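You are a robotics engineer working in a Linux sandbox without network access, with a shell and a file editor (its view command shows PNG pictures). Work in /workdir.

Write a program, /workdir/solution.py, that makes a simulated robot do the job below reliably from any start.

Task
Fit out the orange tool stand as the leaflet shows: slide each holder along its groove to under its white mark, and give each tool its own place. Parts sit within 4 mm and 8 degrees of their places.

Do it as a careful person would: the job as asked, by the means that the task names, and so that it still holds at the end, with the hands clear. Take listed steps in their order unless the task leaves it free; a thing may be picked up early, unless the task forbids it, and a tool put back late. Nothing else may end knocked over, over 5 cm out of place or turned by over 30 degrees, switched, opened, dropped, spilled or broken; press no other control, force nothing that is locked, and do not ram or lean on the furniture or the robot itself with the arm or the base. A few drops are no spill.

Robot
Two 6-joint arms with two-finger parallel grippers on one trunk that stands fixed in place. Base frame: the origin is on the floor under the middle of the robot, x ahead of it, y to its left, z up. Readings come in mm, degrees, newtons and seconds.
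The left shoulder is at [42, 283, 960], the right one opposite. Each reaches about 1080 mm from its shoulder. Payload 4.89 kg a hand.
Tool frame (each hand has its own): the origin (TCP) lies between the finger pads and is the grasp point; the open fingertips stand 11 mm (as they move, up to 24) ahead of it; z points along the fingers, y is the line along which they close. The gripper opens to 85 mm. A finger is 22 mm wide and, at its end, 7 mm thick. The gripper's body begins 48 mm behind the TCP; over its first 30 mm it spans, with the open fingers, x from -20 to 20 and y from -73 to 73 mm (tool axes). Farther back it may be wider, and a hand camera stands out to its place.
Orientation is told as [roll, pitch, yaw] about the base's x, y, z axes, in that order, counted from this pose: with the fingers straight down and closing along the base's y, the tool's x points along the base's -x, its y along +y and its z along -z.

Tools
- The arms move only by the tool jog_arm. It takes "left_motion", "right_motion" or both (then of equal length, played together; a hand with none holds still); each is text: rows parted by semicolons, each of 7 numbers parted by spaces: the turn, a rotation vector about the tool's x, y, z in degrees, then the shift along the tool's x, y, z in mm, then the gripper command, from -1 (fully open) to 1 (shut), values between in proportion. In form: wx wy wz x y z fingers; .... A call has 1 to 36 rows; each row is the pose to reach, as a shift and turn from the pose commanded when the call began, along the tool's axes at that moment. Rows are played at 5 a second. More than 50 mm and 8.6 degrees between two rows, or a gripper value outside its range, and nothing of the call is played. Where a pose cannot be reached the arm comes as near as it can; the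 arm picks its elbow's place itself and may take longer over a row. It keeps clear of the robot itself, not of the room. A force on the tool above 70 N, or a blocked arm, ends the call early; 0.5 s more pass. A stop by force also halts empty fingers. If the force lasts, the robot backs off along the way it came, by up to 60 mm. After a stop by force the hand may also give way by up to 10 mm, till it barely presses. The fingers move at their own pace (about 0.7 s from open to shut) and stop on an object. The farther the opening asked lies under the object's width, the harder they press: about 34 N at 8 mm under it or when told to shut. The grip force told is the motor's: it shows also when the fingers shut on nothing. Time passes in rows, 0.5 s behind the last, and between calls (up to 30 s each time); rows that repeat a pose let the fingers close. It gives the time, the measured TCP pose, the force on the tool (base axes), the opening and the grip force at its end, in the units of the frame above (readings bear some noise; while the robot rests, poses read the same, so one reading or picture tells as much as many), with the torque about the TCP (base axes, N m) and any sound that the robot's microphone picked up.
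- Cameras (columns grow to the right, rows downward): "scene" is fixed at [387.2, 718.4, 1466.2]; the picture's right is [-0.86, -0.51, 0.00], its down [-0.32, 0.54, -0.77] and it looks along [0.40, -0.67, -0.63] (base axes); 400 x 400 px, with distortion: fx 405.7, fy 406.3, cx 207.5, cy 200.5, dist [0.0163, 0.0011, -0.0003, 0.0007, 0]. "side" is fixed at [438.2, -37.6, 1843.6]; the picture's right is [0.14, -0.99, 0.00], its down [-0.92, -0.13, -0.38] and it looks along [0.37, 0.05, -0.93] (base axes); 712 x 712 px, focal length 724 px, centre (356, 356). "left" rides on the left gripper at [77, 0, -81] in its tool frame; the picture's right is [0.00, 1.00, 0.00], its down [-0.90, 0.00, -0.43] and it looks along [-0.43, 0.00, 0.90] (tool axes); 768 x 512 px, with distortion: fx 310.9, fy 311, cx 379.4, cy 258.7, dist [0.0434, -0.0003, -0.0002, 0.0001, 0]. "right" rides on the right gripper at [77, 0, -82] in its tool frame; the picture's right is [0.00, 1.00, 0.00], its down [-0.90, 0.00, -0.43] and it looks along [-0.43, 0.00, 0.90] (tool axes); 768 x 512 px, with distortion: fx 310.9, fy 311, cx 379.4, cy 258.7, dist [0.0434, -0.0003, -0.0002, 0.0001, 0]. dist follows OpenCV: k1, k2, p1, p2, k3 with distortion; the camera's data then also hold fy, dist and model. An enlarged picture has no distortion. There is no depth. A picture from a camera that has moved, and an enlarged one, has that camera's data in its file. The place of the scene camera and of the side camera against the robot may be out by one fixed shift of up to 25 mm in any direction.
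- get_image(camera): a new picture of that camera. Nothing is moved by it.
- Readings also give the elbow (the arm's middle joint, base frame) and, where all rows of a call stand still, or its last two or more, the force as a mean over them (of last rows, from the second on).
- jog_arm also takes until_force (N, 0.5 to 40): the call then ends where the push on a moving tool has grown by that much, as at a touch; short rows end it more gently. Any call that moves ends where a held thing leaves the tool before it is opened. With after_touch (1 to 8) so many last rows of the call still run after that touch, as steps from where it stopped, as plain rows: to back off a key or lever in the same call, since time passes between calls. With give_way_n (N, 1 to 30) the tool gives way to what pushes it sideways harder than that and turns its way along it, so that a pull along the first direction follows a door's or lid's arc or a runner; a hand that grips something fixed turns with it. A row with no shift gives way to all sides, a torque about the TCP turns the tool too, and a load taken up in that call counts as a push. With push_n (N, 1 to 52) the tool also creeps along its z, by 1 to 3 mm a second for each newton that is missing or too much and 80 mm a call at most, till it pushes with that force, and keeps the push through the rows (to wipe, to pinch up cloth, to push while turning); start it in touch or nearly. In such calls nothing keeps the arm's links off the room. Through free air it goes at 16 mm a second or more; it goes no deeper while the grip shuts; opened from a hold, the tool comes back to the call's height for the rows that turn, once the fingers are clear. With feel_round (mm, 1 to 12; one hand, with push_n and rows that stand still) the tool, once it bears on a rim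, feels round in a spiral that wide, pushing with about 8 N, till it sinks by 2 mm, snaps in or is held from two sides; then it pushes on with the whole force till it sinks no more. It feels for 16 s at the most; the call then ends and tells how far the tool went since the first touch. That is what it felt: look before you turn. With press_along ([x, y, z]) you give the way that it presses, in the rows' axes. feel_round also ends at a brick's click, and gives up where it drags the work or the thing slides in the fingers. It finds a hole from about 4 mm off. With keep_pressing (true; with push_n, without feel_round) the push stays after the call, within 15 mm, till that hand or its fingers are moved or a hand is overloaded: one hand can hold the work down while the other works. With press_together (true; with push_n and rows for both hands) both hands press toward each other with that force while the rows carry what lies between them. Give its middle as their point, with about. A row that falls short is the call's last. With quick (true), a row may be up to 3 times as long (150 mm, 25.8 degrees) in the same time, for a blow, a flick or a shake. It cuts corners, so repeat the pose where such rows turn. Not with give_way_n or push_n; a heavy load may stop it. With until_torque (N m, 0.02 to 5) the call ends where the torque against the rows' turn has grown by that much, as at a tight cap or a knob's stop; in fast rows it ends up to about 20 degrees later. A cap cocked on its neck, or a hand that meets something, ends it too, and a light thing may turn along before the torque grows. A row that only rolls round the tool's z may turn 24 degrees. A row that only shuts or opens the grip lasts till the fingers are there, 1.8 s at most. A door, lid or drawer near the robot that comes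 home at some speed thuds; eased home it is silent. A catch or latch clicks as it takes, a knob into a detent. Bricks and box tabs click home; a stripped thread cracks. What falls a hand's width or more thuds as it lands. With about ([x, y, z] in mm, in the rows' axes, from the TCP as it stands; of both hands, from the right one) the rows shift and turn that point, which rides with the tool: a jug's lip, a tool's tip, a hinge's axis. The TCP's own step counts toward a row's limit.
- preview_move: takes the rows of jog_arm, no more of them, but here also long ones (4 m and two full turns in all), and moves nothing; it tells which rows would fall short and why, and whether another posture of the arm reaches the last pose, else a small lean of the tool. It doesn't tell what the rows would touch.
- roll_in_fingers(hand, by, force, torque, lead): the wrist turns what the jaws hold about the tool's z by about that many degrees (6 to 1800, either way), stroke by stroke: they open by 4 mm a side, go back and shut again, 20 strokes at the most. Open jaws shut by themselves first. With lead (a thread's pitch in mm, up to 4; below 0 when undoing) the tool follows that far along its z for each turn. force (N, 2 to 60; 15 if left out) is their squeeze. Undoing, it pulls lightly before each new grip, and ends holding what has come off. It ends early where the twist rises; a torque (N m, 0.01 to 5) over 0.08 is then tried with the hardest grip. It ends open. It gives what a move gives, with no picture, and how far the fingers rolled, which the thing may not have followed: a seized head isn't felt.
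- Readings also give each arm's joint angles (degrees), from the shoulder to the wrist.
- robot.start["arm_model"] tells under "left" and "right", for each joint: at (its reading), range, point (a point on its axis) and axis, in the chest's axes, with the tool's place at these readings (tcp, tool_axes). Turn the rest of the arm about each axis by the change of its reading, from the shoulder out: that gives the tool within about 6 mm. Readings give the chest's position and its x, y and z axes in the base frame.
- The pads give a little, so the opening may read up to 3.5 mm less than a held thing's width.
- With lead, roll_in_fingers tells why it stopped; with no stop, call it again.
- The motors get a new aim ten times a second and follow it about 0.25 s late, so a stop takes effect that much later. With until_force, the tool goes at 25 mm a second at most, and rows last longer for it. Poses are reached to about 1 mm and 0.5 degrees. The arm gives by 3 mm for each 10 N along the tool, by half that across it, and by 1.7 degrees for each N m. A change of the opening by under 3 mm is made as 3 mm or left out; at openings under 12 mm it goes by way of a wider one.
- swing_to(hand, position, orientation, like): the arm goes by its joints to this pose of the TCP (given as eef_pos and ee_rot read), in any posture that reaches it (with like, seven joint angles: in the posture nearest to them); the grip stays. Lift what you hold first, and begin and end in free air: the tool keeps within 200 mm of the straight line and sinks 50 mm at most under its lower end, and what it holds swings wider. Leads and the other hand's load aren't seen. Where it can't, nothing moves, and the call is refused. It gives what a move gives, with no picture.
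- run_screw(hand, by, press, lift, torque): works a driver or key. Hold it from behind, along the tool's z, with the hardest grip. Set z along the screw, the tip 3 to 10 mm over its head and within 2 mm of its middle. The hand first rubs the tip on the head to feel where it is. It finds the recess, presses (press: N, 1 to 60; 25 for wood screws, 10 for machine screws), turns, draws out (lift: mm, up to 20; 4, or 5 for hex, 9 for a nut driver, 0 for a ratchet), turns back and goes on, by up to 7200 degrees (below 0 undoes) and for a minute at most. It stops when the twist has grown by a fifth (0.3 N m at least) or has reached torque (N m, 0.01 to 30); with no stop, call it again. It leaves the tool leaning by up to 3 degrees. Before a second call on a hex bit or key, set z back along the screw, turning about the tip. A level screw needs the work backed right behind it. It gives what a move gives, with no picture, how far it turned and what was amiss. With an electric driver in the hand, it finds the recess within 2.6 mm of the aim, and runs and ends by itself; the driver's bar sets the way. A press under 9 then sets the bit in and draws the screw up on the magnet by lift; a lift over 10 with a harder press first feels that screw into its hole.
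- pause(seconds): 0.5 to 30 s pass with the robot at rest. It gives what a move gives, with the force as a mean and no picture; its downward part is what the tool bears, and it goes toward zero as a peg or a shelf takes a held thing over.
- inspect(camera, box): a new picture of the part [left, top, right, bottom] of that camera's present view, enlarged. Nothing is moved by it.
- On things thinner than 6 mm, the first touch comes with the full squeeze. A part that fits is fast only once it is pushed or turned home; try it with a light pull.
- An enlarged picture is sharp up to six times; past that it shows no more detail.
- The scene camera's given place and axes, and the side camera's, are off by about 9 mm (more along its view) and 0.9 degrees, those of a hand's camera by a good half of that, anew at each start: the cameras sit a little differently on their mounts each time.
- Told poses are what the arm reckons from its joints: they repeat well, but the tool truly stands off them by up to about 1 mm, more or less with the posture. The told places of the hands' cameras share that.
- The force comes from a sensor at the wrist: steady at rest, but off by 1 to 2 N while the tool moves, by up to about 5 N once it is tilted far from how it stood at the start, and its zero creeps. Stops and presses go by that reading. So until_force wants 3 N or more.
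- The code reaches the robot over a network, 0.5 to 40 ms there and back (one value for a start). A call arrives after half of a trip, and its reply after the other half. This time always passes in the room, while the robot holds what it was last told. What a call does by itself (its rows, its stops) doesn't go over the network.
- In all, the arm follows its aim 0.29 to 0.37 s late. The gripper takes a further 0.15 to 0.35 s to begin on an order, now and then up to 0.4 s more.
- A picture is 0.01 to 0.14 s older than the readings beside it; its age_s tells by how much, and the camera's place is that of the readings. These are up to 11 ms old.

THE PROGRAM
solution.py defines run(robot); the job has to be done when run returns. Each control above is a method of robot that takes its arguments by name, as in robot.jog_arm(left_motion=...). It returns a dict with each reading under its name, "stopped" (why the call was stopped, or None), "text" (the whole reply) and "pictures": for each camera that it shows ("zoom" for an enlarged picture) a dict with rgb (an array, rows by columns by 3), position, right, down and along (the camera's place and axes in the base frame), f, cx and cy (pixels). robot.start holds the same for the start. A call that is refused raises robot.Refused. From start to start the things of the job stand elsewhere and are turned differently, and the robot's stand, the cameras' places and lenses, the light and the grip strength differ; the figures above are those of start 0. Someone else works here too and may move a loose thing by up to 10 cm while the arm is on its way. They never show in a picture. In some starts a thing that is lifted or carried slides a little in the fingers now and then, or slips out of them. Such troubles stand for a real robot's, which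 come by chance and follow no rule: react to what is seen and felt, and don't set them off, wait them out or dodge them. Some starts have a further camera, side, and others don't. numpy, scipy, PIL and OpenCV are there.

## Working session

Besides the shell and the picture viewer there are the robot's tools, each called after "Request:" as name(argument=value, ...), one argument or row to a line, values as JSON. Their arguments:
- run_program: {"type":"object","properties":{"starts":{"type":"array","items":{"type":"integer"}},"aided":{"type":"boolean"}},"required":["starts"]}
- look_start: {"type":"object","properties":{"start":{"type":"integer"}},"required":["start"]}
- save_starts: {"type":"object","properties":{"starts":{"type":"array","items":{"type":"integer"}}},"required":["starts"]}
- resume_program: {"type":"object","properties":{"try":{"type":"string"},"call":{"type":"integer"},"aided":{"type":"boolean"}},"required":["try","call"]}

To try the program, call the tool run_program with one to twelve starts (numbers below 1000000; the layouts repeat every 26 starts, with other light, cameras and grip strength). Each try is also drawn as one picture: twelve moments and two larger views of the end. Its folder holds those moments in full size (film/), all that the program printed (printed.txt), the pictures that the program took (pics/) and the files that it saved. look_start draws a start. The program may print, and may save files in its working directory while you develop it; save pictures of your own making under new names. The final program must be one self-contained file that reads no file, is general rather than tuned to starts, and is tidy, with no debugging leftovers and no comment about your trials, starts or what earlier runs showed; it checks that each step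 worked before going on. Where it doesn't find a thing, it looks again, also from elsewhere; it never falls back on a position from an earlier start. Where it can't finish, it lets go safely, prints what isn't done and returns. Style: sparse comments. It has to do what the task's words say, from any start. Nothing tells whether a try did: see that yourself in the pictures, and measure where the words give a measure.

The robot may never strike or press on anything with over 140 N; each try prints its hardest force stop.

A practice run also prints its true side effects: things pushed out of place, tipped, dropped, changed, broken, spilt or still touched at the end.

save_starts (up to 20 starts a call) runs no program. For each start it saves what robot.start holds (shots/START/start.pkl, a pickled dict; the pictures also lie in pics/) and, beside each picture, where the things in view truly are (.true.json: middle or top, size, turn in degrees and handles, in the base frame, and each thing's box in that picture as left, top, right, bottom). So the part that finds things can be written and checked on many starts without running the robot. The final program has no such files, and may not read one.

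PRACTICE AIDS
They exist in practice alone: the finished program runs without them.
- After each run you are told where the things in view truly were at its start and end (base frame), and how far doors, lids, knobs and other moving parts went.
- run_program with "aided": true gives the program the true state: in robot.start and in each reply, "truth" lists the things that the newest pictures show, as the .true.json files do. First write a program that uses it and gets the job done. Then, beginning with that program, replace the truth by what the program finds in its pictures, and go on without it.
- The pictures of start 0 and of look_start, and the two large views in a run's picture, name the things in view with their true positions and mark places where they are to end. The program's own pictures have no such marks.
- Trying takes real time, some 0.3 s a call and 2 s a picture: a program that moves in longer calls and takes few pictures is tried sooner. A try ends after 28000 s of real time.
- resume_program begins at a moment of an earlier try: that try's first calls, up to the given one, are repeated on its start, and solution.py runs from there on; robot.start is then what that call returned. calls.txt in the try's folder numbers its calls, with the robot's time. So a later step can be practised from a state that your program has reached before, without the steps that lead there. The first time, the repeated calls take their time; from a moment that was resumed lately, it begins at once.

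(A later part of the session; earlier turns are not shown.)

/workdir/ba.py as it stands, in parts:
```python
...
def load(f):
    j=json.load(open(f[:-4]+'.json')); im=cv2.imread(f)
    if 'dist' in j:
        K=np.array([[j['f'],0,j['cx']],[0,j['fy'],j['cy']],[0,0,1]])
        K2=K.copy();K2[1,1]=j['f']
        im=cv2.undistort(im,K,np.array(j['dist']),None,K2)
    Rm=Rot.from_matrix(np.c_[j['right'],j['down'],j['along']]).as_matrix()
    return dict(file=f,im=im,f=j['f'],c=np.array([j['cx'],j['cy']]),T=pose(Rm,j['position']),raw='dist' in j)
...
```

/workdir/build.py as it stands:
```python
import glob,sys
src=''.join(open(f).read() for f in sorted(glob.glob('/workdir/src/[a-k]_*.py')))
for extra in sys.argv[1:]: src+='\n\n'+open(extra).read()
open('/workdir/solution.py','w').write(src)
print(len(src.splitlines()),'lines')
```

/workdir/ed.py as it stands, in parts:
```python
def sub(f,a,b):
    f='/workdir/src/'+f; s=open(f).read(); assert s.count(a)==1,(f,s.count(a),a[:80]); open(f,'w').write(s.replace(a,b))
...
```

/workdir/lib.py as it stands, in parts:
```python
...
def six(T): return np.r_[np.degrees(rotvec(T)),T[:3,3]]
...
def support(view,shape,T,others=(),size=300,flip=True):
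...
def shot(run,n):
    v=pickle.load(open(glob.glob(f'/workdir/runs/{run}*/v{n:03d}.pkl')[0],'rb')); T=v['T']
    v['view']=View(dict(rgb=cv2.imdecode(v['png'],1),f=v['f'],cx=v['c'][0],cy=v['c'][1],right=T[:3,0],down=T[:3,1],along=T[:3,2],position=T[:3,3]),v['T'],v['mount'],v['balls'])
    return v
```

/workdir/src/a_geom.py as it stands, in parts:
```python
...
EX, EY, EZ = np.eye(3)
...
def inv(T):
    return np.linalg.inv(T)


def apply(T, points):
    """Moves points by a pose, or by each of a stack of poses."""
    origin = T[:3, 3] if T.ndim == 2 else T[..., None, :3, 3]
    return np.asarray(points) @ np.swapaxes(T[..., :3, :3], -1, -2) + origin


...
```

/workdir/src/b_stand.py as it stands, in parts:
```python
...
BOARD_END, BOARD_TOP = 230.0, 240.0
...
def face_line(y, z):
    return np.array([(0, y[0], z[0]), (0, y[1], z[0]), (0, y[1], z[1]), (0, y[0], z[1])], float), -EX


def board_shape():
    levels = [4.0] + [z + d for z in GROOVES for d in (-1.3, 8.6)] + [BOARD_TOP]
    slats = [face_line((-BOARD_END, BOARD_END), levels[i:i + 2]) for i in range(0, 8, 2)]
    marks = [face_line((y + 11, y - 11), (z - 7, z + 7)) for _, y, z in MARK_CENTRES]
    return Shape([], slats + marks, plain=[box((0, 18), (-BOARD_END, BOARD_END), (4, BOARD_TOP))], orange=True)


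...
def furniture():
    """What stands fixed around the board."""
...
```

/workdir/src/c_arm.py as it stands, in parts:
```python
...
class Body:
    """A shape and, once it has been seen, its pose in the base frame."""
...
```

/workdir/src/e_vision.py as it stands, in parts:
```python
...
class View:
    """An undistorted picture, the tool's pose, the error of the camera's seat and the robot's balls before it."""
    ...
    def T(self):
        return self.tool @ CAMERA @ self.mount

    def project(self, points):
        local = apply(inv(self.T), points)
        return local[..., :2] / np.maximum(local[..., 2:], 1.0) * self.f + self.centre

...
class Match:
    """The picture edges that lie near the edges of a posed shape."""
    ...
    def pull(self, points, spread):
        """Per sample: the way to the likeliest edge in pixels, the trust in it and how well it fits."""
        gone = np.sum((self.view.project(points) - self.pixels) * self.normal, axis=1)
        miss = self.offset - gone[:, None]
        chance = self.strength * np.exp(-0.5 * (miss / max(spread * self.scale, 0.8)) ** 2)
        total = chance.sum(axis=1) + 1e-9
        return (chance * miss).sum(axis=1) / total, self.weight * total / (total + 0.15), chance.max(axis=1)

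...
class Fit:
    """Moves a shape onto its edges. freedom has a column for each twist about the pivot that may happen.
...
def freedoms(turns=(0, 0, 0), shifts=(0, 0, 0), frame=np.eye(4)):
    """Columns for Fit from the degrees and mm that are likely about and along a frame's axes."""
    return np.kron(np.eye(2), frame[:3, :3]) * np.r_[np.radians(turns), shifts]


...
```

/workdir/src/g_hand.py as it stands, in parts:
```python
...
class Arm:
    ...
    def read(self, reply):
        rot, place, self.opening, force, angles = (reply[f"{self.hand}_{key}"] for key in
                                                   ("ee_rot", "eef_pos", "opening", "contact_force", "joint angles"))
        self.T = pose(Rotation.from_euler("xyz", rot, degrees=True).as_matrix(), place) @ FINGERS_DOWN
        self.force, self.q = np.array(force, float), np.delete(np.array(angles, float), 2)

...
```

```bash
cd /workdir && cat t25.py t26.py lg.sh mall.sh su.py && ls runs | tail -8 && python3 t25.py runs/022_start25 2>&1 | tail -30
```

```text
exec(open('/workdir/lib.py').read())
run=sys.argv[1]; n=len(glob.glob(f'runs/{run}/v*.pkl')); S=[shot(run,i) for i in range(1,n+1)]
F=furniture(); last=S[-1]; board=Body('board',F['board'],last['board'])
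M={h:[s['mount'] for s in S if s['hand']==h][-1].copy() for h in HANDS}
print({h:six(M[h]) for h in HANDS})
def report():
    for i,s in enumerate(S):
        v=s['view']; v.mount=M[s['hand']]
        f=Fit([v],board.shape,board.T,freedoms((1,1,1),(10,10,10)),spreads=(2,1,.5))
        if s['hand']=='left': print(i+1,s['hand'][0],round(s['opening']),np.int32(apply(inv(board.T),v.T[:3,3])),f'{f.agreement:.2f}/{f.seen:.0f}',six(inv(board.T)@f.T))
report()
V=[s['view'] for s in S]
calibrate(V,board,F['feet'],[M[h] for h in HANDS]); print({h:six(M[h]) for h in HANDS},six(board.T))
exec(open('/workdir/lib.py').read())
F=furniture(); ims=[]; M=shot('022_start25',31)['mount']; B=shot('022_start25',31)['board']
for i in (2,21,25,27):
    s=shot('022_start25',i); v=s['view']; v.mount=M
    f=Fit([v],F['board'],B,freedoms((1,1,1),(10,10,10)),spreads=(2,1,.5))
    ims.append(cv2.resize(support(v,F['board'],f.T,size=700),(700,480)))
mont(ims,'/tmp/m.png',2)
#!/bin/bash
# lg.sh run from to [exclude]
awk -v a=$2 -v b=$3 '{n=substr($1,2)+0; if($1~/^\[/ && n>=a && n<=b) print}' runs/$1/log.txt | grep -v "${4:-zzzz}" | grep -v "   ! take\|   ! confirm\|jog . 6 F.*None" | sed 's/| t:.*//; s/stopped in row \([0-9]*\) ([a-z ]*): the force.*/stop \1/; s/stopped in row \([0-9]*\) ([a-z ]*)/stop \1/; s/ t[0-9]* c[0-9]*\]//; s/  */ /g; s/\[ /[/g' | cut -c1-140
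#!/bin/bash
cd /workdir; printf '%s\n' "$@" | OMP_NUM_THREADS=1 xargs -P 2 -I{} sh -c 'timeout 900 python3 mock.py {} > /tmp/mock_{}.txt 2>&1'; for s in "$@"; do (head -1 /tmp/mock_$s.txt; tail -n +2 /tmp/mock_$s.txt | tail -4) | cut -c1-${W:-700}; done
exec(open('/workdir/mock.py').read().split("if __"+"name__")[0])
def setup(s):
    B,P=layout(s); r=Mock(s); w=Sim(r); w.robot=r; w.B,w.P,w.out=B,P,[]; w.survey(); return w
018_start13
018_start17
018_start21
018_start25
018_start5
019_start25
022_start13
022_start25
Traceback (most recent call last):
  File "/workdir/t25.py", line 3, in <module>
    F=furniture(); last=S[-1]; board=Body('board',F['board'],last['board'])
                        ~^^^^
IndexError: list index out of range
```

```bash
cd /workdir && cat mock.py lib.py
```

```text
exec(open('/workdir/lib.py').read())
class Mock:
    def __init__(self,s=0):
        self.start=pickle.load(open(f'/workdir/shots/{s}/start.pkl','rb')); self.r={k:v for k,v in self.start.items() if k!='pictures'}; self.width={h:0 for h in HANDS}; self.rows=0; self.calls=0; self.bad=[]
        self.T={h:pose(Rotation.from_euler('xyz',self.r[h+'_ee_rot'],degrees=True).as_matrix(),self.r[h+'_eef_pos'])@FINGERS_DOWN for h in HANDS}
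    def jog_arm(self,**k):
        h='left' if 'left_motion' in k else 'right'; rows=np.array([list(map(float,r.split())) for r in k[h+'_motion'].split(';')]); self.rows+=len(rows)+2.5; self.calls+=1
        P=self.T[h]@twists(rows[:,:6]); prev=self.T[h]
        for T in P:
            d,a=apart(prev,T); prev=T
            if d>50 or a>8.6: raise RuntimeError(f'row too long {d} {a}')
        q=joints(h,P,np.sign(self.r[h+'_joint angles'][5]))
        if np.isnan(q).any():
            global LEAST_BEND; LEAST_BEND-=1; q=joints(h,P,np.sign(self.r[h+'_joint angles'][5])); LEAST_BEND+=1
        if np.isnan(q).any(): self.bad.append('unreachable')
        T=self.T[h]=P[-1]; r=self.r
        r[h+'_eef_pos']=T[:3,3]; r[h+'_ee_rot']=Rotation.from_matrix((T@inv(FINGERS_DOWN))[:3,:3]).as_euler('xyz',degrees=True)
        if not np.isnan(q[-1,0]): r[h+'_joint angles']=np.insert(q[-1],2,0)
        o=42.5*(1-rows[-1,6]); r[h+'_opening']=max(o,self.width[h]-1.5); r['stopped']=None
        return r
    class Refused(Exception): pass
    def swing_to(self,hand,position,orientation,like):
        r=self.r; self.calls+=1; self.rows+=10; self.swings=getattr(self,'swings',0)+1
        r[hand+'_eef_pos'],r[hand+'_ee_rot'],r[hand+'_joint angles']=position,orientation,like; self.T[hand]=tool_poses(hand,np.delete(like,2))[0]; r['stopped']=None; return r
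def layout(s):
    P={}; pegs=['inner peg','outer peg']
    for n,T in true_poses(s):
        if n=='peg':
            if any(apart(P[k],T)[0]<5 for k in P if 'peg' in k): continue
            n=pegs.pop(0)
        P[n]=T
    return true_stand(s),P
class Sim(Fitter):
    def survey(self):
        for b in self.fixed.values(): b.T=self.B
        for n,p in self.parts.items(): p.T=self.P.get(n)
        self.choose_rests()
    def confirm(self,*a): pass
    def sight_load(self,arm,v): arm.load.T=arm.T@arm.hold
    def sight_board(self,v,near): return self.board.T
    def sight_holder(self,v,h,near): return h.T
    def check(self,step):
        if isinstance(step,Hang): step.part.move(self.board.T@hung(step.part.name,(inv(self.board.T)@step.part.T)[1,3]))
    def seek(self,p): raise Trouble(f'no {p.name}')
    def grasp(self,p):
        self.robot.width[p.arm.hand]=p.width; self.out.append(f'{"H" if p.arm.other.load else p.part.name.split()[0]}:{p.arm.hand[0]}{p.cost:.0f}{"f" if p.arm.q[4]<0 else ""}'); super().grasp(p)
    def let_go(self,arm,*a):
        self.robot.width[arm.hand]=0; super().let_go(arm,*a)
        if arm.q[4]<0: self.out.append('f')
    def set_down(self,arm,*a):
        p=arm.load; super().set_down(arm,*a); self.out.append(f'>{apply(inv(self.B),p.middle)[:2].astype(int)}')
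    def recover(self,t): self.out.append('?'+str(t)[4:40]+'?'); super().recover(t)
    def push(self,*a):
        super().push(*a); self.out.append('push')
Arm.look=lambda *a,**k: None
Arm.feel=lambda self,d: self.line(shift(45*d)@self.aim)
def _lower(self,shop,arm):
    tool=self.sight(shop,arm); arm.reach(tool(shift(0,0,self.depth+6)@self.place)); arm.line(tool(self.place),5)
Lower.deliver=_lower
def simulate(B,P,tag):
    global print
    r=Mock(tag if isinstance(tag,int) else 0); w=Sim(r); w.robot=r; w.B,w.P,w.out=B,P,[]; t=time.time(); _p=print
    print=lambda *a: w.out.append('!!'+str(a[0]).split('because')[-1]) if 'is not up' not in a[0] else None
    try: w.fit_out()
    except Trouble as e: w.out.append('CRASH '+str(e))
    finally:
        print=_p; print(tag,f'{time.time()-t:.0f}s sim{r.rows/5:.0f} calls{r.calls}',' '.join(w.out),set(r.bad) or '', 'LEFT',[n for n,p in w.parts.items() if not p.placed],flush=True)
    return w
if __name__=='__main__':
    for s in map(int,sys.argv[1:]): simulate(*layout(s),s)
import glob,json,sys,time,os
for _f in sorted(glob.glob('/workdir/src/[a-k]_*.py')): exec(compile(open(_f).read(),_f,'exec'))
from mont import mont
MODELS=models(); SHAPES={k:m.shape for k,m in MODELS.items()}
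np.set_printoptions(precision=2,suppress=True,linewidth=200)
def picture(f):
    j=json.load(open(f[:-4]+'.json')); j['rgb']=cv2.imread(f)[...,::-1]; return j
def overlay(view,shape,T,others=(),crop=True,size=500,flip=True):
    im=(255*(view.rgb[...,::-1]/255.)**0.7).astype(np.uint8).copy()
    i=shape.visible(apply(inv(T),view.T[:3,3])); P=apply(T,shape.points[i]); P=P[view.shows(P,others)]
    px=view.project(P)
    lo=np.maximum(px.min(0)-15,0).astype(int) if crop and len(px) else np.zeros(2,int); hi=np.minimum(px.max(0)+15,view.size).astype(int) if crop and len(px) else view.size
    s=size/max(hi-lo); im=cv2.resize(im[lo[1]:hi[1],lo[0]:hi[0]],None,fx=s,fy=s,interpolation=cv2.INTER_CUBIC)
    for p in (px-lo+0.5)*s-0.5: cv2.circle(im,(int(p[0]*16),int(p[1]*16)),14,(0,255,0),-1,cv2.LINE_AA,4)
    return im[::-1,::-1].copy() if flip else im
def six(T): return np.r_[np.degrees(rotvec(T)),T[:3,3]]
import pickle,tr
def survey(run):
    d=pickle.load(open(glob.glob(f'/workdir/runs/{run}/survey.pkl')[0],'rb')); M=d['mounts']; V=[]
    for v in d['views']:
        T=v['told']; V.append(View(dict(rgb=cv2.imdecode(v['png'],1),f=v['f'],cx=v['c'][0],cy=v['c'][1],right=T[:3,0],down=T[:3,1],along=T[:3,2],position=T[:3,3]),T@inv(CAMERA),M[v['hand']],v['balls']))
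    return V,M,d['board']
def truth(s):
    d={}
    for k in (s%26,s%26+26,s%26+52,s%26+78):
        for t in tr.truth(k):
            if not any(o['name']==t['name'] and np.abs(np.subtract(o['centre'],t['centre'])).max()<4 for o in d.values()): d[(t['name'],tuple(t['centre']))]=t
    if s%26==5: d['x']=dict(name='silver cone centre',centre=[963,269,780],yaw=-88)
    return list(d.values())
def true_stand(s):
    t=[t for t in truth(s) if 'disc' in t['name']][0]; c=t['centre']; return shift(c[0],c[1],740)@turn(EZ,t['yaw']+90)@shift(95,365,0)
STARTS=range(26)
NAMES={'beech tool rack':'beech rack','walnut centre rack':'walnut rack','slatwall peg':'peg','black slatwall pocket':'pocket','red bradawl':'red tool','green scriber':'green tool','blue file':'blue tool','silver cone centre':'silver centre','black cup centre':'black centre','gold ring centre':'gold centre','small sanding disc':'disc','yellow tape roll':'tape','small cork block':'cork block'}
def true_poses(s,dz=0):
    out=[]
    for t in truth(s):
        n=NAMES.get(t['name'])
        if not n: continue
        R=turn(EZ,t['yaw']+90)
        if n=='peg': R=R@turn(EY,-5.4)
        if 'tool' in n: R=R@turn(EY,-90)@turn(EZ,90)
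        if n=='cork block': R=R@turn(EZ,-90)@turn(EX,90)@turn(EZ,90)
        if n=='disc': R=R@turn(EY,-90)
        out.append((n,shift(np.array(t['centre'])+[0,0,dz])@R@shift(-SHAPES[n].middle)))
    return out
def support(view,shape,T,others=(),size=300,flip=True):
    im=(255*(view.rgb[...,::-1]/255.)**0.7).astype(np.uint8).copy()
    m=Match(view,shape,T,others,1.25)
    if len(m.index)<2: return np.zeros((size,size,3),np.uint8)
    c=m.pull(apply(T,m.points),0.5)[2]; px=m.pixels
    lo=np.maximum(px.min(0)-15,0).astype(int); hi=np.minimum(px.max(0)+15,view.size).astype(int)
    s=size/max(hi-lo); im=cv2.resize(im[lo[1]:hi[1],lo[0]:hi[0]],None,fx=s,fy=s,interpolation=cv2.INTER_CUBIC)
    for p,k in zip((px-lo+0.5)*s-0.5,c): cv2.circle(im,(int(p[0]*16),int(p[1]*16)),20,(0,int(255*min(1,1.5*k)),int(255*min(1,2-2*k))),-1,cv2.LINE_AA,4)
    if flip: im=im[::-1,::-1].copy()
    cv2.putText(im,f'{m.weight@c/m.weight.sum():.2f} {m.weight.sum():.0f}',(3,14),0,0.5,(255,255,0),1)
    return im
def topview(bodies,B,balls=None,scale=0.62,label=''):
    W,H=int(1100*scale),int(560*scale); im=np.full((H,W,3),255,np.uint8)
    px=lambda P: np.int32(np.c_[(600-P[:,1])*scale,(260-P[:,0])*scale])
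    for b in bodies:
        for so in b.shape.solids:
            P=apply(inv(B)@b.T,so.corners); cv2.polylines(im,[cv2.convexHull(px(P))],True,(0,0,200) if isinstance(b,Part) else (90,90,90),1,cv2.LINE_AA)
        if isinstance(b,Part): cv2.putText(im,b.name[:3],tuple(map(int,px(apply(inv(B)@b.T,b.shape.middle)[None])[0])),0,0.35,(200,0,0),1)
    if balls is not None:
        P=apply(inv(B),balls[:,:3])
        for p,r in zip(px(P),balls[:,3]): cv2.circle(im,tuple(map(int,p)),int(r*scale),(0,160,0),1)
    cv2.putText(im,label,(3,14),0,0.5,(0,0,0),1)
    return im
def shot(run,n):
    v=pickle.load(open(glob.glob(f'/workdir/runs/{run}*/v{n:03d}.pkl')[0],'rb')); T=v['T']
    v['view']=View(dict(rgb=cv2.imdecode(v['png'],1),f=v['f'],cx=v['c'][0],cy=v['c'][1],right=T[:3,0],down=T[:3,1],along=T[:3,2],position=T[:3,3]),v['T'],v['mount'],v['balls'])
    return v
```

```bash
cd /workdir && python3 t25.py 022_start25 2>&1 | tail -30; grep -n "survey" -A0 runs/*/log.txt | cut -c1-230 | tail -22
```

```text
{'left': array([  0.53,   0.19,  -0.42,   0.87,  -3.12, -11.46]), 'right': array([ 0.39,  0.09,  0.17, -0.78, -1.55,  3.44])}
1 l 85 [-513 -304  485] 0.68/1148 [-0.07 -0.19  0.06 -0.22  0.04  0.29]
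2 l 85 [-245 -108  459] 0.69/1449 [ 0.02 -0.08  0.01 -0.35  0.47  0.33]
17 l 85 [-235 -380  179] 0.47/70 [ 0.02 -0.23 -0.04  2.4   3.33  0.73]
18 l 50 [-233 -382  197] 0.43/145 [ 0.06 -0.64  0.2   0.82  2.71  1.02]
19 l 50 [-146 -305  160] 0.00/0 [-0.  0. -0.  0.  0.  0.]
20 l 85 [-373 -320  120] 0.57/192 [ 0.14 -0.86  0.65  1.44  2.32  0.93]
21 l 64 [-185 -263  109] 0.52/213 [-0.14 -1.13 -0.02  0.4   0.95  1.4 ]
22 l 64 [-182 -262  106] 0.51/214 [-0.23 -0.93 -0.13  0.61  0.62  1.46]
23 l 64 [-151 -200   63] 0.42/224 [-0.15 -0.33 -0.4   1.45  0.87  1.44]
24 l 64 [-151 -200   63] 0.41/224 [-0.16 -0.38 -0.51  1.58  0.91  1.43]
25 l 85 [-171 -133   88] 0.44/382 [-0.21 -0.35 -0.18  0.96  0.46  1.34]
26 l 85 [-276 -168  194] 0.35/118 [ 0.61 -0.52 -0.06  2.34  1.72  2.3 ]
27 l 50 [-163 -123  124] 0.37/554 [ 0.14 -0.66  0.36 -0.04  0.38  1.64]
28 l 50 [-162 -118  104] 0.40/532 [-0.05 -0.46  0.08 -0.36  0.8   1.85]
29 l 50 [-163 -119  117] 0.41/545 [-0.07 -0.33 -0.05 -0.3   0.64  1.69]
30 l 50 [-161 -120  125] 0.41/551 [-0.03 -0.35  0.02 -0.51  0.85  1.79]
31 l 85 [-186 -123   98] 0.37/559 [-0.05 -1.2  -0.04  0.95  0.52  1.18]
{'left': array([  0.56,   0.22,  -0.4 ,   0.88,  -3.12, -11.69]), 'right': array([ 0.39,  0.07,  0.2 , -0.7 , -1.54,  3.42])} [  -0.     -0.01  -89.91  650.07 -478.53  739.42]
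--
runs/015_start4/log.txt:27:[29 t56 c32] survey [  0.    -0.01  -0.02 928.97  99.32 739.75] [ -0.18   0.35   0.11   2.62   1.78 -13.29] [ 0.05 -0.37 -0.   -0.74  0.38  9.31] 
--
runs/017_start1/log.txt:27:[28 t52 c34] survey [  0.    -0.01  -0.02 978.94  -0.19 739.75] [-0.76  0.3  -0.    0.68  1.43 -9.99] [ 0.14 -0.33  0.16 -0.62  2.15 -0.79] 
--
runs/017_start5/log.txt:38:[50 t139 c42] survey [  0.    -0.     0.06 928.6   99.9  739.54] [-0.    0.16 -0.21  2.3   6.37  7.91] [-0.22 -0.18  0.13 -2.64 -0.87 -1.32] 
--
runs/017_start9/log.txt:27:[27 t47 c36] survey [  0.    -0.     0.05 878.51   0.36 738.87] [-0.28 -0.06 -0.11 -5.95 -0.96  1.45] [-0.19  0.36  0.04  0.84 -4.    2.47] 
--
runs/018_start13/log.txt:27:[27 t51 c39] survey [  0.    -0.    -0.05 978.03 -50.71 738.68] [-0.4  -0.19  0.09  1.66 -1.85  2.9 ] [-0.19 -0.29 -0.19 -4.33 -2.87 -1.91] 
--
runs/018_start17/log.txt:27:[28 t55 c40] survey [   0.     -0.01    0.04  878.73 -150.33  739.53] [-0.08  0.35 -0.52  3.17  6.66 -7.69] [ 0.38  0.61  0.3  -2.86 -4.96  6.58] 
--
runs/018_start21/log.txt:27:[27 t52 c35] survey [  -0.     -0.01    0.06  879.08 -149.37  739.61] [-0.03  0.22 -0.68  0.7   0.48  2.53] [ 0.09  0.31 -0.11 -2.35  5.71 -9.18] 
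--
runs/018_start25/log.txt:31:[35 t68 c38] survey [  -0.     -0.    -89.97  650.36 -478.21  739.6 ] [  0.41   0.19  -0.31   1.14  -3.37 -11.45] [ 0.26  0.05  0.16 -0.7  -1.72  3.55] 
--
runs/018_start5/log.txt:27:[29 t55 c37] survey [  0.    -0.01   0.01 928.5   99.85 739.45] [ 0.04  0.18 -0.18  2.3   6.41  7.89] [-0.16 -0.16  0.17 -2.64 -0.74 -1.45] 
--
runs/022_start13/log.txt:29:[37 t87 c32] survey [ -0.    -0.    -0.02 978.36 -50.87 738.57] [-0.48 -0.12  0.08  1.63 -2.01  2.97] [-0.22 -0.29 -0.22 -4.44 -2.94 -1.86] 
--
runs/022_start25/log.txt:35:[35 t102 c47] survey [  -0.     -0.    -89.9   649.86 -478.14  739.1 ] [  0.53   0.19  -0.42   0.87  -3.12 -11.46] [ 0.39  0.09  0.17 -0.78 -1.55  3.44] 
```

```bash
cd /workdir && grep " board " runs/022_start13/log.txt | awk '{print $NF}' | tr '\n' ' '; echo; grep " board " runs/022_start25/log.txt | awk '{print $NF}' | tr '\n' ' '; echo; grep " board " runs/018_start25/log.txt | awk '{print $NF}' | tr '\n' ' '; cat > t26.py <<'E'
exec(open('/workdir/lib.py').read())
F=furniture(); ims=[]; M=shot('022_start25',31)['mount']; B=shot('022_start25',31)['board']
for i in (27,):
    s=shot('022_start25',i); v=s['view']; v.mount=M; print(v.f,v.centre,v.size)
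    f=Fit([v],F['board'],B,freedoms((1,1,1),(10,10,10)),spreads=(2,1,.5))
    cv2.imwrite('/tmp/m.png',support(v,F['board'],f.T,size=1200))
E
python3 t26.py
```

```text
0.54/170 0.54/118 0.49/134 0.49/134 0.52/236 0.47/394 0.48/399 0.46/393 0.56/189 0.34/131 0.41/152 0.40/152 0.34/178 0.50/466 0.53/804 0.48/800 0.44/640 0.46/503 0.45/467 0.45/486 
0.56/192 0.56/194 0.55/166 0.54/166 0.51/336 0.47/460 0.50/420 0.50/446 0.49/459 0.45/473 
319.7 [380.3 258.3] [768 512]
```

View /tmp/m.png

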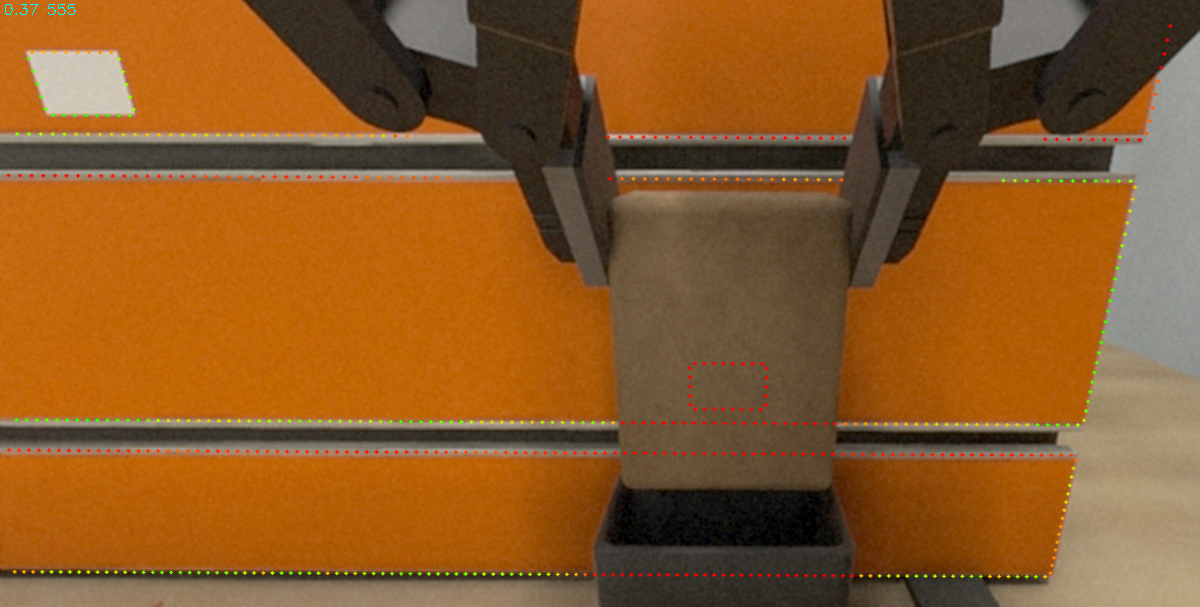

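```bash
cd /workdir && cat > t27.py <<'E'
exec(open('/workdir/lib.py').read())
F=furniture(); sh=F['board']; rows=[]
levels=np.array([4.0] + [z + d for z in GROOVES for d in (-1.3, 8.6)] + [BOARD_TOP])
for run in sorted(glob.glob('runs/015_*')+glob.glob('runs/022_*')+glob.glob('runs/017_*')):
    n=len(glob.glob(run+'/v*.pkl'))
    last=shot(run[5:],n) if 0 else pickle.load(open(f'{run}/v{n:03d}.pkl','rb'))
    for i in range(13,n+1,2):
        s=pickle.load(open(f'{run}/v{i:03d}.pkl','rb')); v=View(dict(rgb=cv2.imdecode(s['png'],1),f=s['f'],cx=s['c'][0],cy=s['c'][1]),s['T'],s['mount'],s['balls']); B=s['board']
        if B is None: continue
        others=[Body(k,SHAPES['peg' if 'peg' in k else k],T) for k,(T,_) in s['parts'].items() if T is not None]
        f=Fit([v],sh,B,freedoms((.3,.3,.3),(2,2,2)),others,spreads=(2,1))
        if f.seen<150: continue
        m=Match(v,sh,f.T,others,3); P=m.points; W=apply(f.T,P); miss,trust,_=m.pull(W,1.5)
        dz=np.sum((v.project(W+EZ)-m.pixels)*m.normal,axis=1); eye=apply(inv(f.T),v.T[:3,3])
        e={}
        for k,z in enumerate(levels):
            j=(abs(P[:,2]-z)<.01)&(abs(sh.along[m.index][:,2])<.1)&(trust>.5)
            if j.sum()>15: e[k]=dict(zip(P[j,1].round(),miss[j]/dz[j]))
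        for g in range(3):
            if 1+2*g in e and 2+2*g in e:
                c=[e[2+2*g][y]-e[1+2*g][y] for y in e[1+2*g] if y in e[2+2*g]]
                if len(c)>12: rows.append((g,(eye[2]-GROOVES[g])/-eye[0],-eye[0],np.median(c),v.f/np.hypot(eye[0],eye[2]-GROOVES[g])))
rows=np.array(rows); np.save('/tmp/rows.npy',rows)
for lo,hi in zip([-1,-.3,0,.3,.6,1,1.5,2],[-.3,0,.3,.6,1,1.5,2,4]):
    for a,b in (0,220),(220,600):
        j=(rows[:,1]>lo)&(rows[:,1]<=hi)&(rows[:,2]>a)&(rows[:,2]<b)
        if j.any(): print(lo,hi,a,j.sum(),np.round([rows[j,3].mean(),rows[j,3].std()],2))
E
OMP_NUM_THREADS=1 python3 t27.py
```

```text
-1 -0.3 0 4 [1.07 0.16]
-0.3 0 0 14 [1.13 0.07]
-0.3 0 220 2 [1.45 0.19]
0 0.3 0 18 [1.22 0.11]
0 0.3 220 8 [1.36 0.08]
0.3 0.6 0 46 [1.16 0.12]
0.3 0.6 220 11 [1.4  0.05]
0.6 1 0 31 [1.13 0.14]
0.6 1 220 1 [1.33 0.  ]
1 1.5 0 77 [1.18 0.16]
1 1.5 220 1 [1.36 0.  ]
1.5 2 0 54 [1.54 0.2 ]
2 4 0 65 [2.28 0.78]
```

```bash
cd /workdir && sed -i 's/for d in (-1.3, 8.6)\]/for d in (-1.9, 9.2)]/' src/b_stand.py && cat > t27.py <<'E'
exec(open('/workdir/lib.py').read())
F=furniture(); sh=F['board']; R={}; A=[]
for run in sorted(glob.glob('runs/015_*')+glob.glob('runs/022_*')+glob.glob('runs/017_*')):
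    n=len(glob.glob(run+'/v*.pkl'))
    for i in range(1,n+1,2):
        s=pickle.load(open(f'{run}/v{i:03d}.pkl','rb')); v=View(dict(rgb=cv2.imdecode(s['png'],1),f=s['f'],cx=s['c'][0],cy=s['c'][1]),s['T'],s['mount'],s['balls']); B=s['board']
        if B is None or i<5: continue
        others=[Body(k,SHAPES['peg' if 'peg' in k else k],T) for k,(T,_) in s['parts'].items() if T is not None]
        f=Fit([v],sh,B,freedoms((.3,.3,.3),(2,2,2)),others,spreads=(2,1,.5))
        eye=apply(inv(f.T),v.T[:3,3])
        if f.seen<250 or eye[0]>-130 or eye[2]>420: continue
        A.append((f.agreement,*six(inv(B)@f.T)))
        m=Match(v,sh,f.T,others,3); P=m.points; W=apply(f.T,P); miss,trust,_=m.pull(W,1.5); hor=abs(sh.along[m.index][:,2])<.1
        d=np.sum((v.project(W+np.where(hor[:,None],f.T[:3,2],f.T[:3,1]))-m.pixels)*m.normal,axis=1)
        key=np.where(hor,P[:,2],P[:,1]).round(1)
        for h in 0,1:
            for k in np.unique(key[hor==h]):
                j=(key==k)&(hor==h)&(trust>.5)
                if j.sum()>2: R.setdefault(('yz'[h],k),[]).append(np.median(miss[j]/d[j]))
for k in sorted(R): print(k[0],k[1],len(R[k]),np.round([np.mean(R[k]),np.std(R[k])],2))
A=np.array(A); print(np.percentile(A,[5,50,95],axis=0))
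E
OMP_NUM_THREADS=1 python3 t27.py
```

```text
y -230.0 61 [0.13 0.18]
y -189.0 16 [-1.26  0.65]
y -167.0 14 [-0.01  0.4 ]
y -136.0 21 [-0.89  0.61]
y -114.0 22 [0.62 0.48]
y -86.0 20 [-0.66  0.48]
y -64.0 20 [0.22 0.29]
y 24.0 33 [-0.59  0.54]
y 46.0 37 [0.6  0.62]
y 149.0 6 [-0.3   0.44]
y 171.0 8 [0.6  0.22]
y 230.0 34 [-0.26  0.37]
z 4.0 70 [0.7  0.43]
z 46.8 71 [-0.53  0.33]
z 57.9 71 [-0.18  0.18]
z 61.7 13 [0.14 0.13]
z 75.7 40 [1.31 0.36]
z 124.8 63 [-0.08  0.2 ]
z 135.9 63 [0.01 0.09]
z 139.7 38 [0.18 0.19]
z 153.7 38 [1.06 0.21]
z 202.8 47 [0.11 0.07]
z 213.9 45 [0.06 0.08]
z 217.7 27 [0.36 0.14]
z 231.7 26 [1.12 0.24]
z 240.0 31 [-0.18  0.12]
[[ 0.62 -0.1  -0.89 -0.16 -1.59 -0.88 -0.44]
 [ 0.7   0.   -0.15  0.   -0.41 -0.03  0.42]
 [ 0.77  0.14  0.14  0.18  2.45  1.03  1.32]]
```

```bash
cd /workdir && python3 - <<'E'
from ed import *
sub('src/b_stand.py','levels = [4.0] + [z + d for z in GROOVES for d in (-1.9, 9.2)]','levels = [4.5] + [z + d for z in GROOVES for d in (-2.0, 9.2)]') if 0 else None
import re
s=open('src/b_stand.py').read()
s=s.replace('levels = [4.0] + [z + d for z in GROOVES for d in (-1.9, 9.2)]','levels = [4.5] + [z + d for z in GROOVES for d in (-2.0, 9.2)]').replace('face_line((y + 11, y - 11), (z - 7, z + 7))','face_line((y + 11.5, y - 11.5), (z - 6.8, z + 8.1))')
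open('src/b_stand.py','w').write(s)
E
cat ed.py; ./lg.sh 022_start25 35 200 look | head -90
```

```text
def sub(f,a,b):
    f='/workdir/src/'+f; s=open(f).read(); assert s.count(a)==1,(f,s.count(a),a[:80]); open(f,'w').write(s.replace(a,b))
def between(f,a,b,new):
    f='/workdir/src/'+f; s=open(f).read(); assert s.count(a)==1,(f,s.count(a),a); i=s.index(a); j=s.index(b,i+1) if b else len(s); open(f,'w').write(s[:i]+new+s[j:])
[35 find disc 0.27
[35 find disc 0.27
[35 find disc 0.27
[35 find disc 0.27
[35 survey [-0. -0. -89.9 649.86 -478.14 739.1 ] [0.53 0.19 -0.42 0.87 -3.12 -11.46] [0.39 0.09 0.17 -0.78 -1.55 3.44] 
[35 DO pocket
[35 take cork block left cost 0.5 w 50 z [-0. 0. -1.] x [-1. 0.09 0. ]
[38 find cork block 0.57
[38 confirm cork block [0.72 -1.11 0.38 0.37 -0.71 -0.69] 0.62
[45 held 50.0 [0. -0.2 -0.5]
[46 hold [-0.04 3.46 -0.02 -0.84 -0.14 -1.88] 1 0.70 best 0.70/125
[46 set_down
[48 hold [-0.17 -1.77 0.01 0.24 -0.08 1.06] 1 0.75 best 0.75/127
[49 jog l 5 F [0.2 -0.1 0.1] op 50.0 None
[50 jog l 3 F [0. -0.1 1.2] op 50.0 stop 13
[50 let_go cork block [-221.3 -224.8 16.45]
[52 put cork block [424.31 -257.26 753.08] [100.03 -42.7 100.03 -221.28 -225.16 14. ]
[52 take pocket left cost 1.9 w 62.0 z [-0.14 -0.48 -0.87] x [0.25 0.83 -0.5 ]
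[55 find pocket 0.65
[55 confirm pocket [0.13 -1.39 0.1 2.74 0.95 0.41] 0.71
[62 held 62.0 [-0.9 -0.9 -1.7]
[62 bring
[63 at z [-0. -0.45 -0.89] x [-0.01 0.89 -0.45]
[64 hold [3.6 8.35 1.11 3.28 0.46 -5.06] 1 0.59 best 0.59/182
[64 board [1.44 -0.39 1.52] 0.56/192
[65 jog l 6 F [3.7 -1.4 1.4] op 64.0 stop 2
[66 hold [-0.08 3.75 0.19 -0.49 -0.05 2.02] 1 0.79 best 0.79/181
[66 board [1.22 -0.41 1.86] 0.56/194
[69 feel [63.6 0.3 -0.4] 13 s [-1.3 -2. -1. ]
[70 hold [0.26 -2.11 -0.08 1.19 0.25 -3.68] 1 0.69 best 0.69/155
[70 board [0.82 -0.63 1.87] 0.55/166
[70 true True [-4.09 60.99 6.64] [-0.21 0.52 0.03]
[71 hold [-0.14 -0.17 -0.26 -1.89 0.02 1.68] 1 0.66 best 0.66/155
[71 board [0.82 -0.55 1.88] 0.54/166
[72 jog l 12 F [-1.1 -1.1 -1.2] op 63.5 None
[72 let_go pocket [-1.58 -124.43 19.83]
[76 board [0.47 -0.54 1.72] 0.51/336
[76 holder pocket 0.9 1 0.71 best 0.71/160
[76 check pocket [0. 0.88 0. ] [0.88 0. ] 0.71/160
[76 DO cork block
[76 take cork block left cost 1.6 w 50 z [-0.51 -0.49 -0.71] x [-0.51 -0.49 0.71]
[78 find cork block 0.65
[78 confirm cork block [0.04 1.14 0.04 0.06 -0.45 -1.01] 0.75
[85 held 50.0 [-0.1 -1.3 -1.7]
[85 bring
[86 at z [0.01 -0.73 -0.69] x [-0. 0.69 -0.73]
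[87 hold [-2.33 8.15 -0.44 -2.07 -0.78 -1.49] 1 0.69 best 0.69/136
[87 board [0.63 0.58 1.69] 0.47/460
[87 holder pocket 0.5 14 0.60 best 0.60/102
[90 jog l 3 F [-1. -1.9 -0.2] op 50.0 stop 5
[92 hold [0.97 -4.97 -0.14 2.28 0.22 0.19] 1 0.77 best 0.77/136
[92 board [0.92 0.89 1.95] 0.50/420
[92 holder pocket 0.3 14 0.63 best 0.63/132
[95 jog l 3 F [-0.8 -1.6 0.2] op 50.0 stop 8
[97 hold [1.03 -3.24 0.58 2.08 0.31 -0.29] 1 0.77 best 0.77/142
[97 board [0.72 0.85 1.78] 0.50/446
[97 holder pocket 0.4 14 0.63 best 0.63/129
[100 jog l 3 F [-0.8 -1.7 0.4] op 50.0 stop 8
[102 hold [0.06 3.05 -0.09 -1.81 0.04 -0.01] 1 0.79 best 0.79/140
[102 board [0.9 0.97 1.8 ] 0.49/459
[102 holder pocket 0.3 14 0.55 best 0.55/108
[105 jog l 3 F [-0.7 -1.3 -0.9] op 50.0 None
[106 jog l 5 F [-1. 0.4 -1.6] op 50.0 None
[107 jog l 3 F [-0.7 -0.8 -1.6] op 50.0 stop 6
[107 let_go cork block [-25.17 -123.63 52.34]
[111 board [0.87 0.56 1.4 ] 0.45/473
[111 holder pocket 0.3 14 0.65 best 0.65/99
[111 check cork block [-0.36 0.3 -0.51] [0.69 2.3 ] 0.79/86
[111 DO walnut rack
[111 take walnut rack right cost 1.8 w 44.0 z [0.04 -0.26 -0.97] x [-0.14 0.96 -0.26]
[114 find walnut rack 0.37
[114 confirm walnut rack [0.06 -0.2 -0.07 0.19 0.51 -0.17] 0.66
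[121 held 44.0 [0.2 -0.5 -1.5]
[122 hold [-0.25 -0.22 -0.87 -0.97 -0.16 1.21] 1 0.73 best 0.73/158
[125 hold [0.06 0.17 0.07 0.51 0.27 -0.84] 1 0.65 best 0.65/159
[132 Traceback (most recent call last):
[132 end
```

```bash
cd /workdir && python3 build.py dev_log.py
```

```text
2193 lines
```

Request:
run_program(
  starts=[25,13,18],
)

```text
start 25: the program ran to its end; ended at 2100 s after 873 calls; force stops 0; side effects: none; picture: runs/023_start25/film.png
truly, at the start (base frame, mm): beech tool rack middle [942.0, -536.0, 766.0], turned 29.0 degrees; walnut centre rack middle [927.0, -343.0, 766.0], turned 98.0 degrees; slatwall peg middle [632.0, -254.0, 763.0], turned 176.0 degrees; slatwall peg middle [543.0, -302.0, 763.0], turned -152.0 degrees; black slatwall pocket middle [282.0, -261.0, 766.0], turned 163.0 degrees; red bradawl middle [685.0, -388.0, 751.0], turned -180.0 degrees; green scriber middle [825.0, -365.0, 751.0], turned -168.0 degrees; blue file middle [749.0, -332.0, 751.0], turned 180.0 degrees; silver cone centre middle [1101.0, -250.0, 780.0], turned 164.0 degrees; black cup centre middle [925.0, -251.0, 779.0], turned -37.0 degrees; gold ring centre middle [1056.0, -593.0, 777.0], turned 140.0 degrees; small sanding disc middle [285.0, -383.0, 795.0], turned -180.0 degrees; yellow tape roll middle [413.0, -590.0, 752.0], turned 99.0 degrees; small cork block middle [374.0, -254.0, 754.0], turned -95.0 degrees; leaflet middle [648.0, -774.0, 1003.0], turned -180.0 degrees
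truly, at the end (base frame, mm): beech tool rack middle [812.0, -458.0, 933.0], turned -180.0 degrees; walnut centre rack middle [405.0, -270.0, 764.0], turned 36.0 degrees; slatwall peg middle [472.0, -450.0, 933.0], turned -180.0 degrees; slatwall peg middle [576.0, -450.0, 933.0], turned -180.0 degrees; black slatwall pocket middle [526.0, -459.0, 777.0], turned -180.0 degrees; red bradawl middle [850.0, -449.0, 936.0], turned 60.0 degrees; green scriber middle [811.0, -448.0, 929.0], turned 61.0 degrees; blue file middle [774.0, -450.0, 924.0], turned 60.0 degrees; silver cone centre middle [1101.0, -250.0, 780.0], turned 164.0 degrees; black cup centre middle [925.0, -251.0, 779.0], turned -37.0 degrees; gold ring centre middle [1056.0, -593.0, 777.0], turned 140.0 degrees; small sanding disc middle [575.0, -465.0, 916.0], turned -1.0 degrees; yellow tape roll middle [762.0, -263.0, 752.0], turned 57.0 degrees; small cork block middle [524.0, -455.0, 788.0], turned -3.0 degrees; leaflet middle [648.0, -774.0, 1003.0], turned -180.0 degrees
Not done: the walnut rack, because there is no way to take the walnut rack to its place.
Not done: the gold centre, because the walnut rack is not up.
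Not done: the black centre, because the walnut rack is not up.
Not done: the silver centre, because the walnut rack is not up.
Not done: the tape, because the tape catches on its peg.

start 13: the program ran to its end; ended at 924 s after 464 calls; force stops 0; side effects: none; picture: runs/023_start13/film.png
truly, at the start (base frame, mm): beech tool rack middle [857.0, 346.0, 766.0], turned -82.0 degrees; walnut centre rack middle [767.0, 262.0, 766.0], turned 91.0 degrees; slatwall peg middle [771.0, -86.0, 763.0], turned -76.0 degrees; slatwall peg middle [830.0, -158.0, 763.0], turned -92.0 degrees; black slatwall pocket middle [935.0, -170.0, 766.0], turned 27.0 degrees; red bradawl middle [829.0, -20.0, 751.0], turned -86.0 degrees; green scriber middle [813.0, 133.0, 751.0], turned -112.0 degrees; blue file middle [797.0, 45.0, 751.0], turned -87.0 degrees; silver cone centre middle [893.0, -98.0, 780.0], turned 122.0 degrees; black cup centre middle [874.0, 225.0, 779.0], turned 141.0 degrees; gold ring centre middle [1029.0, 204.0, 777.0], turned -160.0 degrees; small sanding disc middle [883.0, -415.0, 795.0], turned -90.0 degrees; yellow tape roll middle [790.0, -262.0, 752.0], turned -117.0 degrees; small cork block middle [950.0, -307.0, 754.0], turned 30.0 degrees
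truly, at the end (base frame, mm): beech tool rack middle [959.0, 109.0, 933.0], turned -90.0 degrees; walnut centre rack middle [959.0, -16.0, 855.0], turned -90.0 degrees; slatwall peg middle [950.0, -229.0, 933.0], turned -90.0 degrees; slatwall peg middle [950.0, -125.0, 933.0], turned -90.0 degrees; black slatwall pocket middle [959.0, -175.0, 777.0], turned -90.0 degrees; red bradawl middle [949.0, 147.0, 936.0], turned 90.0 degrees; green scriber middle [949.0, 110.0, 929.0], turned 90.0 degrees; blue file middle [950.0, 70.0, 924.0], turned 91.0 degrees; silver cone centre middle [950.0, 21.0, 857.0], turned 119.0 degrees; black cup centre middle [950.0, -16.0, 857.0], turned 77.0 degrees; gold ring centre middle [951.0, -55.0, 855.0], turned -105.0 degrees; small sanding disc middle [965.0, -126.0, 916.0], turned -83.0 degrees; yellow tape roll middle [959.0, -229.0, 903.0], turned 93.0 degrees; small cork block middle [957.0, -176.0, 789.0], turned -92.0 degrees

start 18: the program ran to its end; ended at 1107 s after 510 calls; force stops 0; side effects: none; picture: runs/023_start18/film.png
truly, at the start (base frame, mm): beech tool rack middle [859.0, 433.0, 766.0], turned -130.0 degrees; walnut centre rack middle [823.0, 554.0, 766.0], turned 57.0 degrees; slatwall peg middle [578.0, 222.0, 763.0], turned -119.0 degrees; slatwall peg middle [520.0, 140.0, 763.0], turned -152.0 degrees; black slatwall pocket middle [639.0, 151.0, 766.0], turned 134.0 degrees; red bradawl middle [641.0, 264.0, 751.0], turned -133.0 degrees; green scriber middle [772.0, 321.0, 751.0], turned -130.0 degrees; blue file middle [682.0, 316.0, 751.0], turned -144.0 degrees; silver cone centre middle [1023.0, 257.0, 780.0], turned 68.0 degrees; black cup centre middle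 [862.0, 119.0, 779.0], turned 126.0 degrees; gold ring centre middle [805.0, 110.0, 777.0], turned -28.0 degrees; small sanding disc middle [402.0, -69.0, 795.0], turned -135.0 degrees; yellow tape roll middle [326.0, 10.0, 752.0], turned 150.0 degrees; small cork block middle [522.0, -50.0, 754.0], turned -52.0 degrees
truly, at the end (base frame, mm): beech tool rack middle [827.0, 249.0, 933.0], turned -135.0 degrees; walnut centre rack middle [738.0, 160.0, 855.0], turned -135.0 degrees; slatwall peg middle [581.0, 14.0, 933.0], turned -135.0 degrees; slatwall peg middle [654.0, 88.0, 933.0], turned -135.0 degrees; black slatwall pocket middle [626.0, 46.0, 777.0], turned -135.0 degrees; red bradawl middle [849.0, 283.0, 936.0], turned 45.0 degrees; green scriber middle [820.0, 256.0, 929.0], turned 45.0 degrees; blue file middle [794.0, 228.0, 924.0], turned 103.0 degrees; silver cone centre middle [758.0, 192.0, 857.0], turned 24.0 degrees; black cup centre middle [732.0, 166.0, 857.0], turned -57.0 degrees; gold ring centre middle [705.0, 138.0, 855.0], turned -158.0 degrees; small sanding disc middle [665.0, 78.0, 916.0], turned -135.0 degrees; yellow tape roll middle [586.0, 9.0, 903.0], turned -136.0 degrees; small cork block middle [624.0, 48.0, 789.0], turned 46.0 degrees
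```

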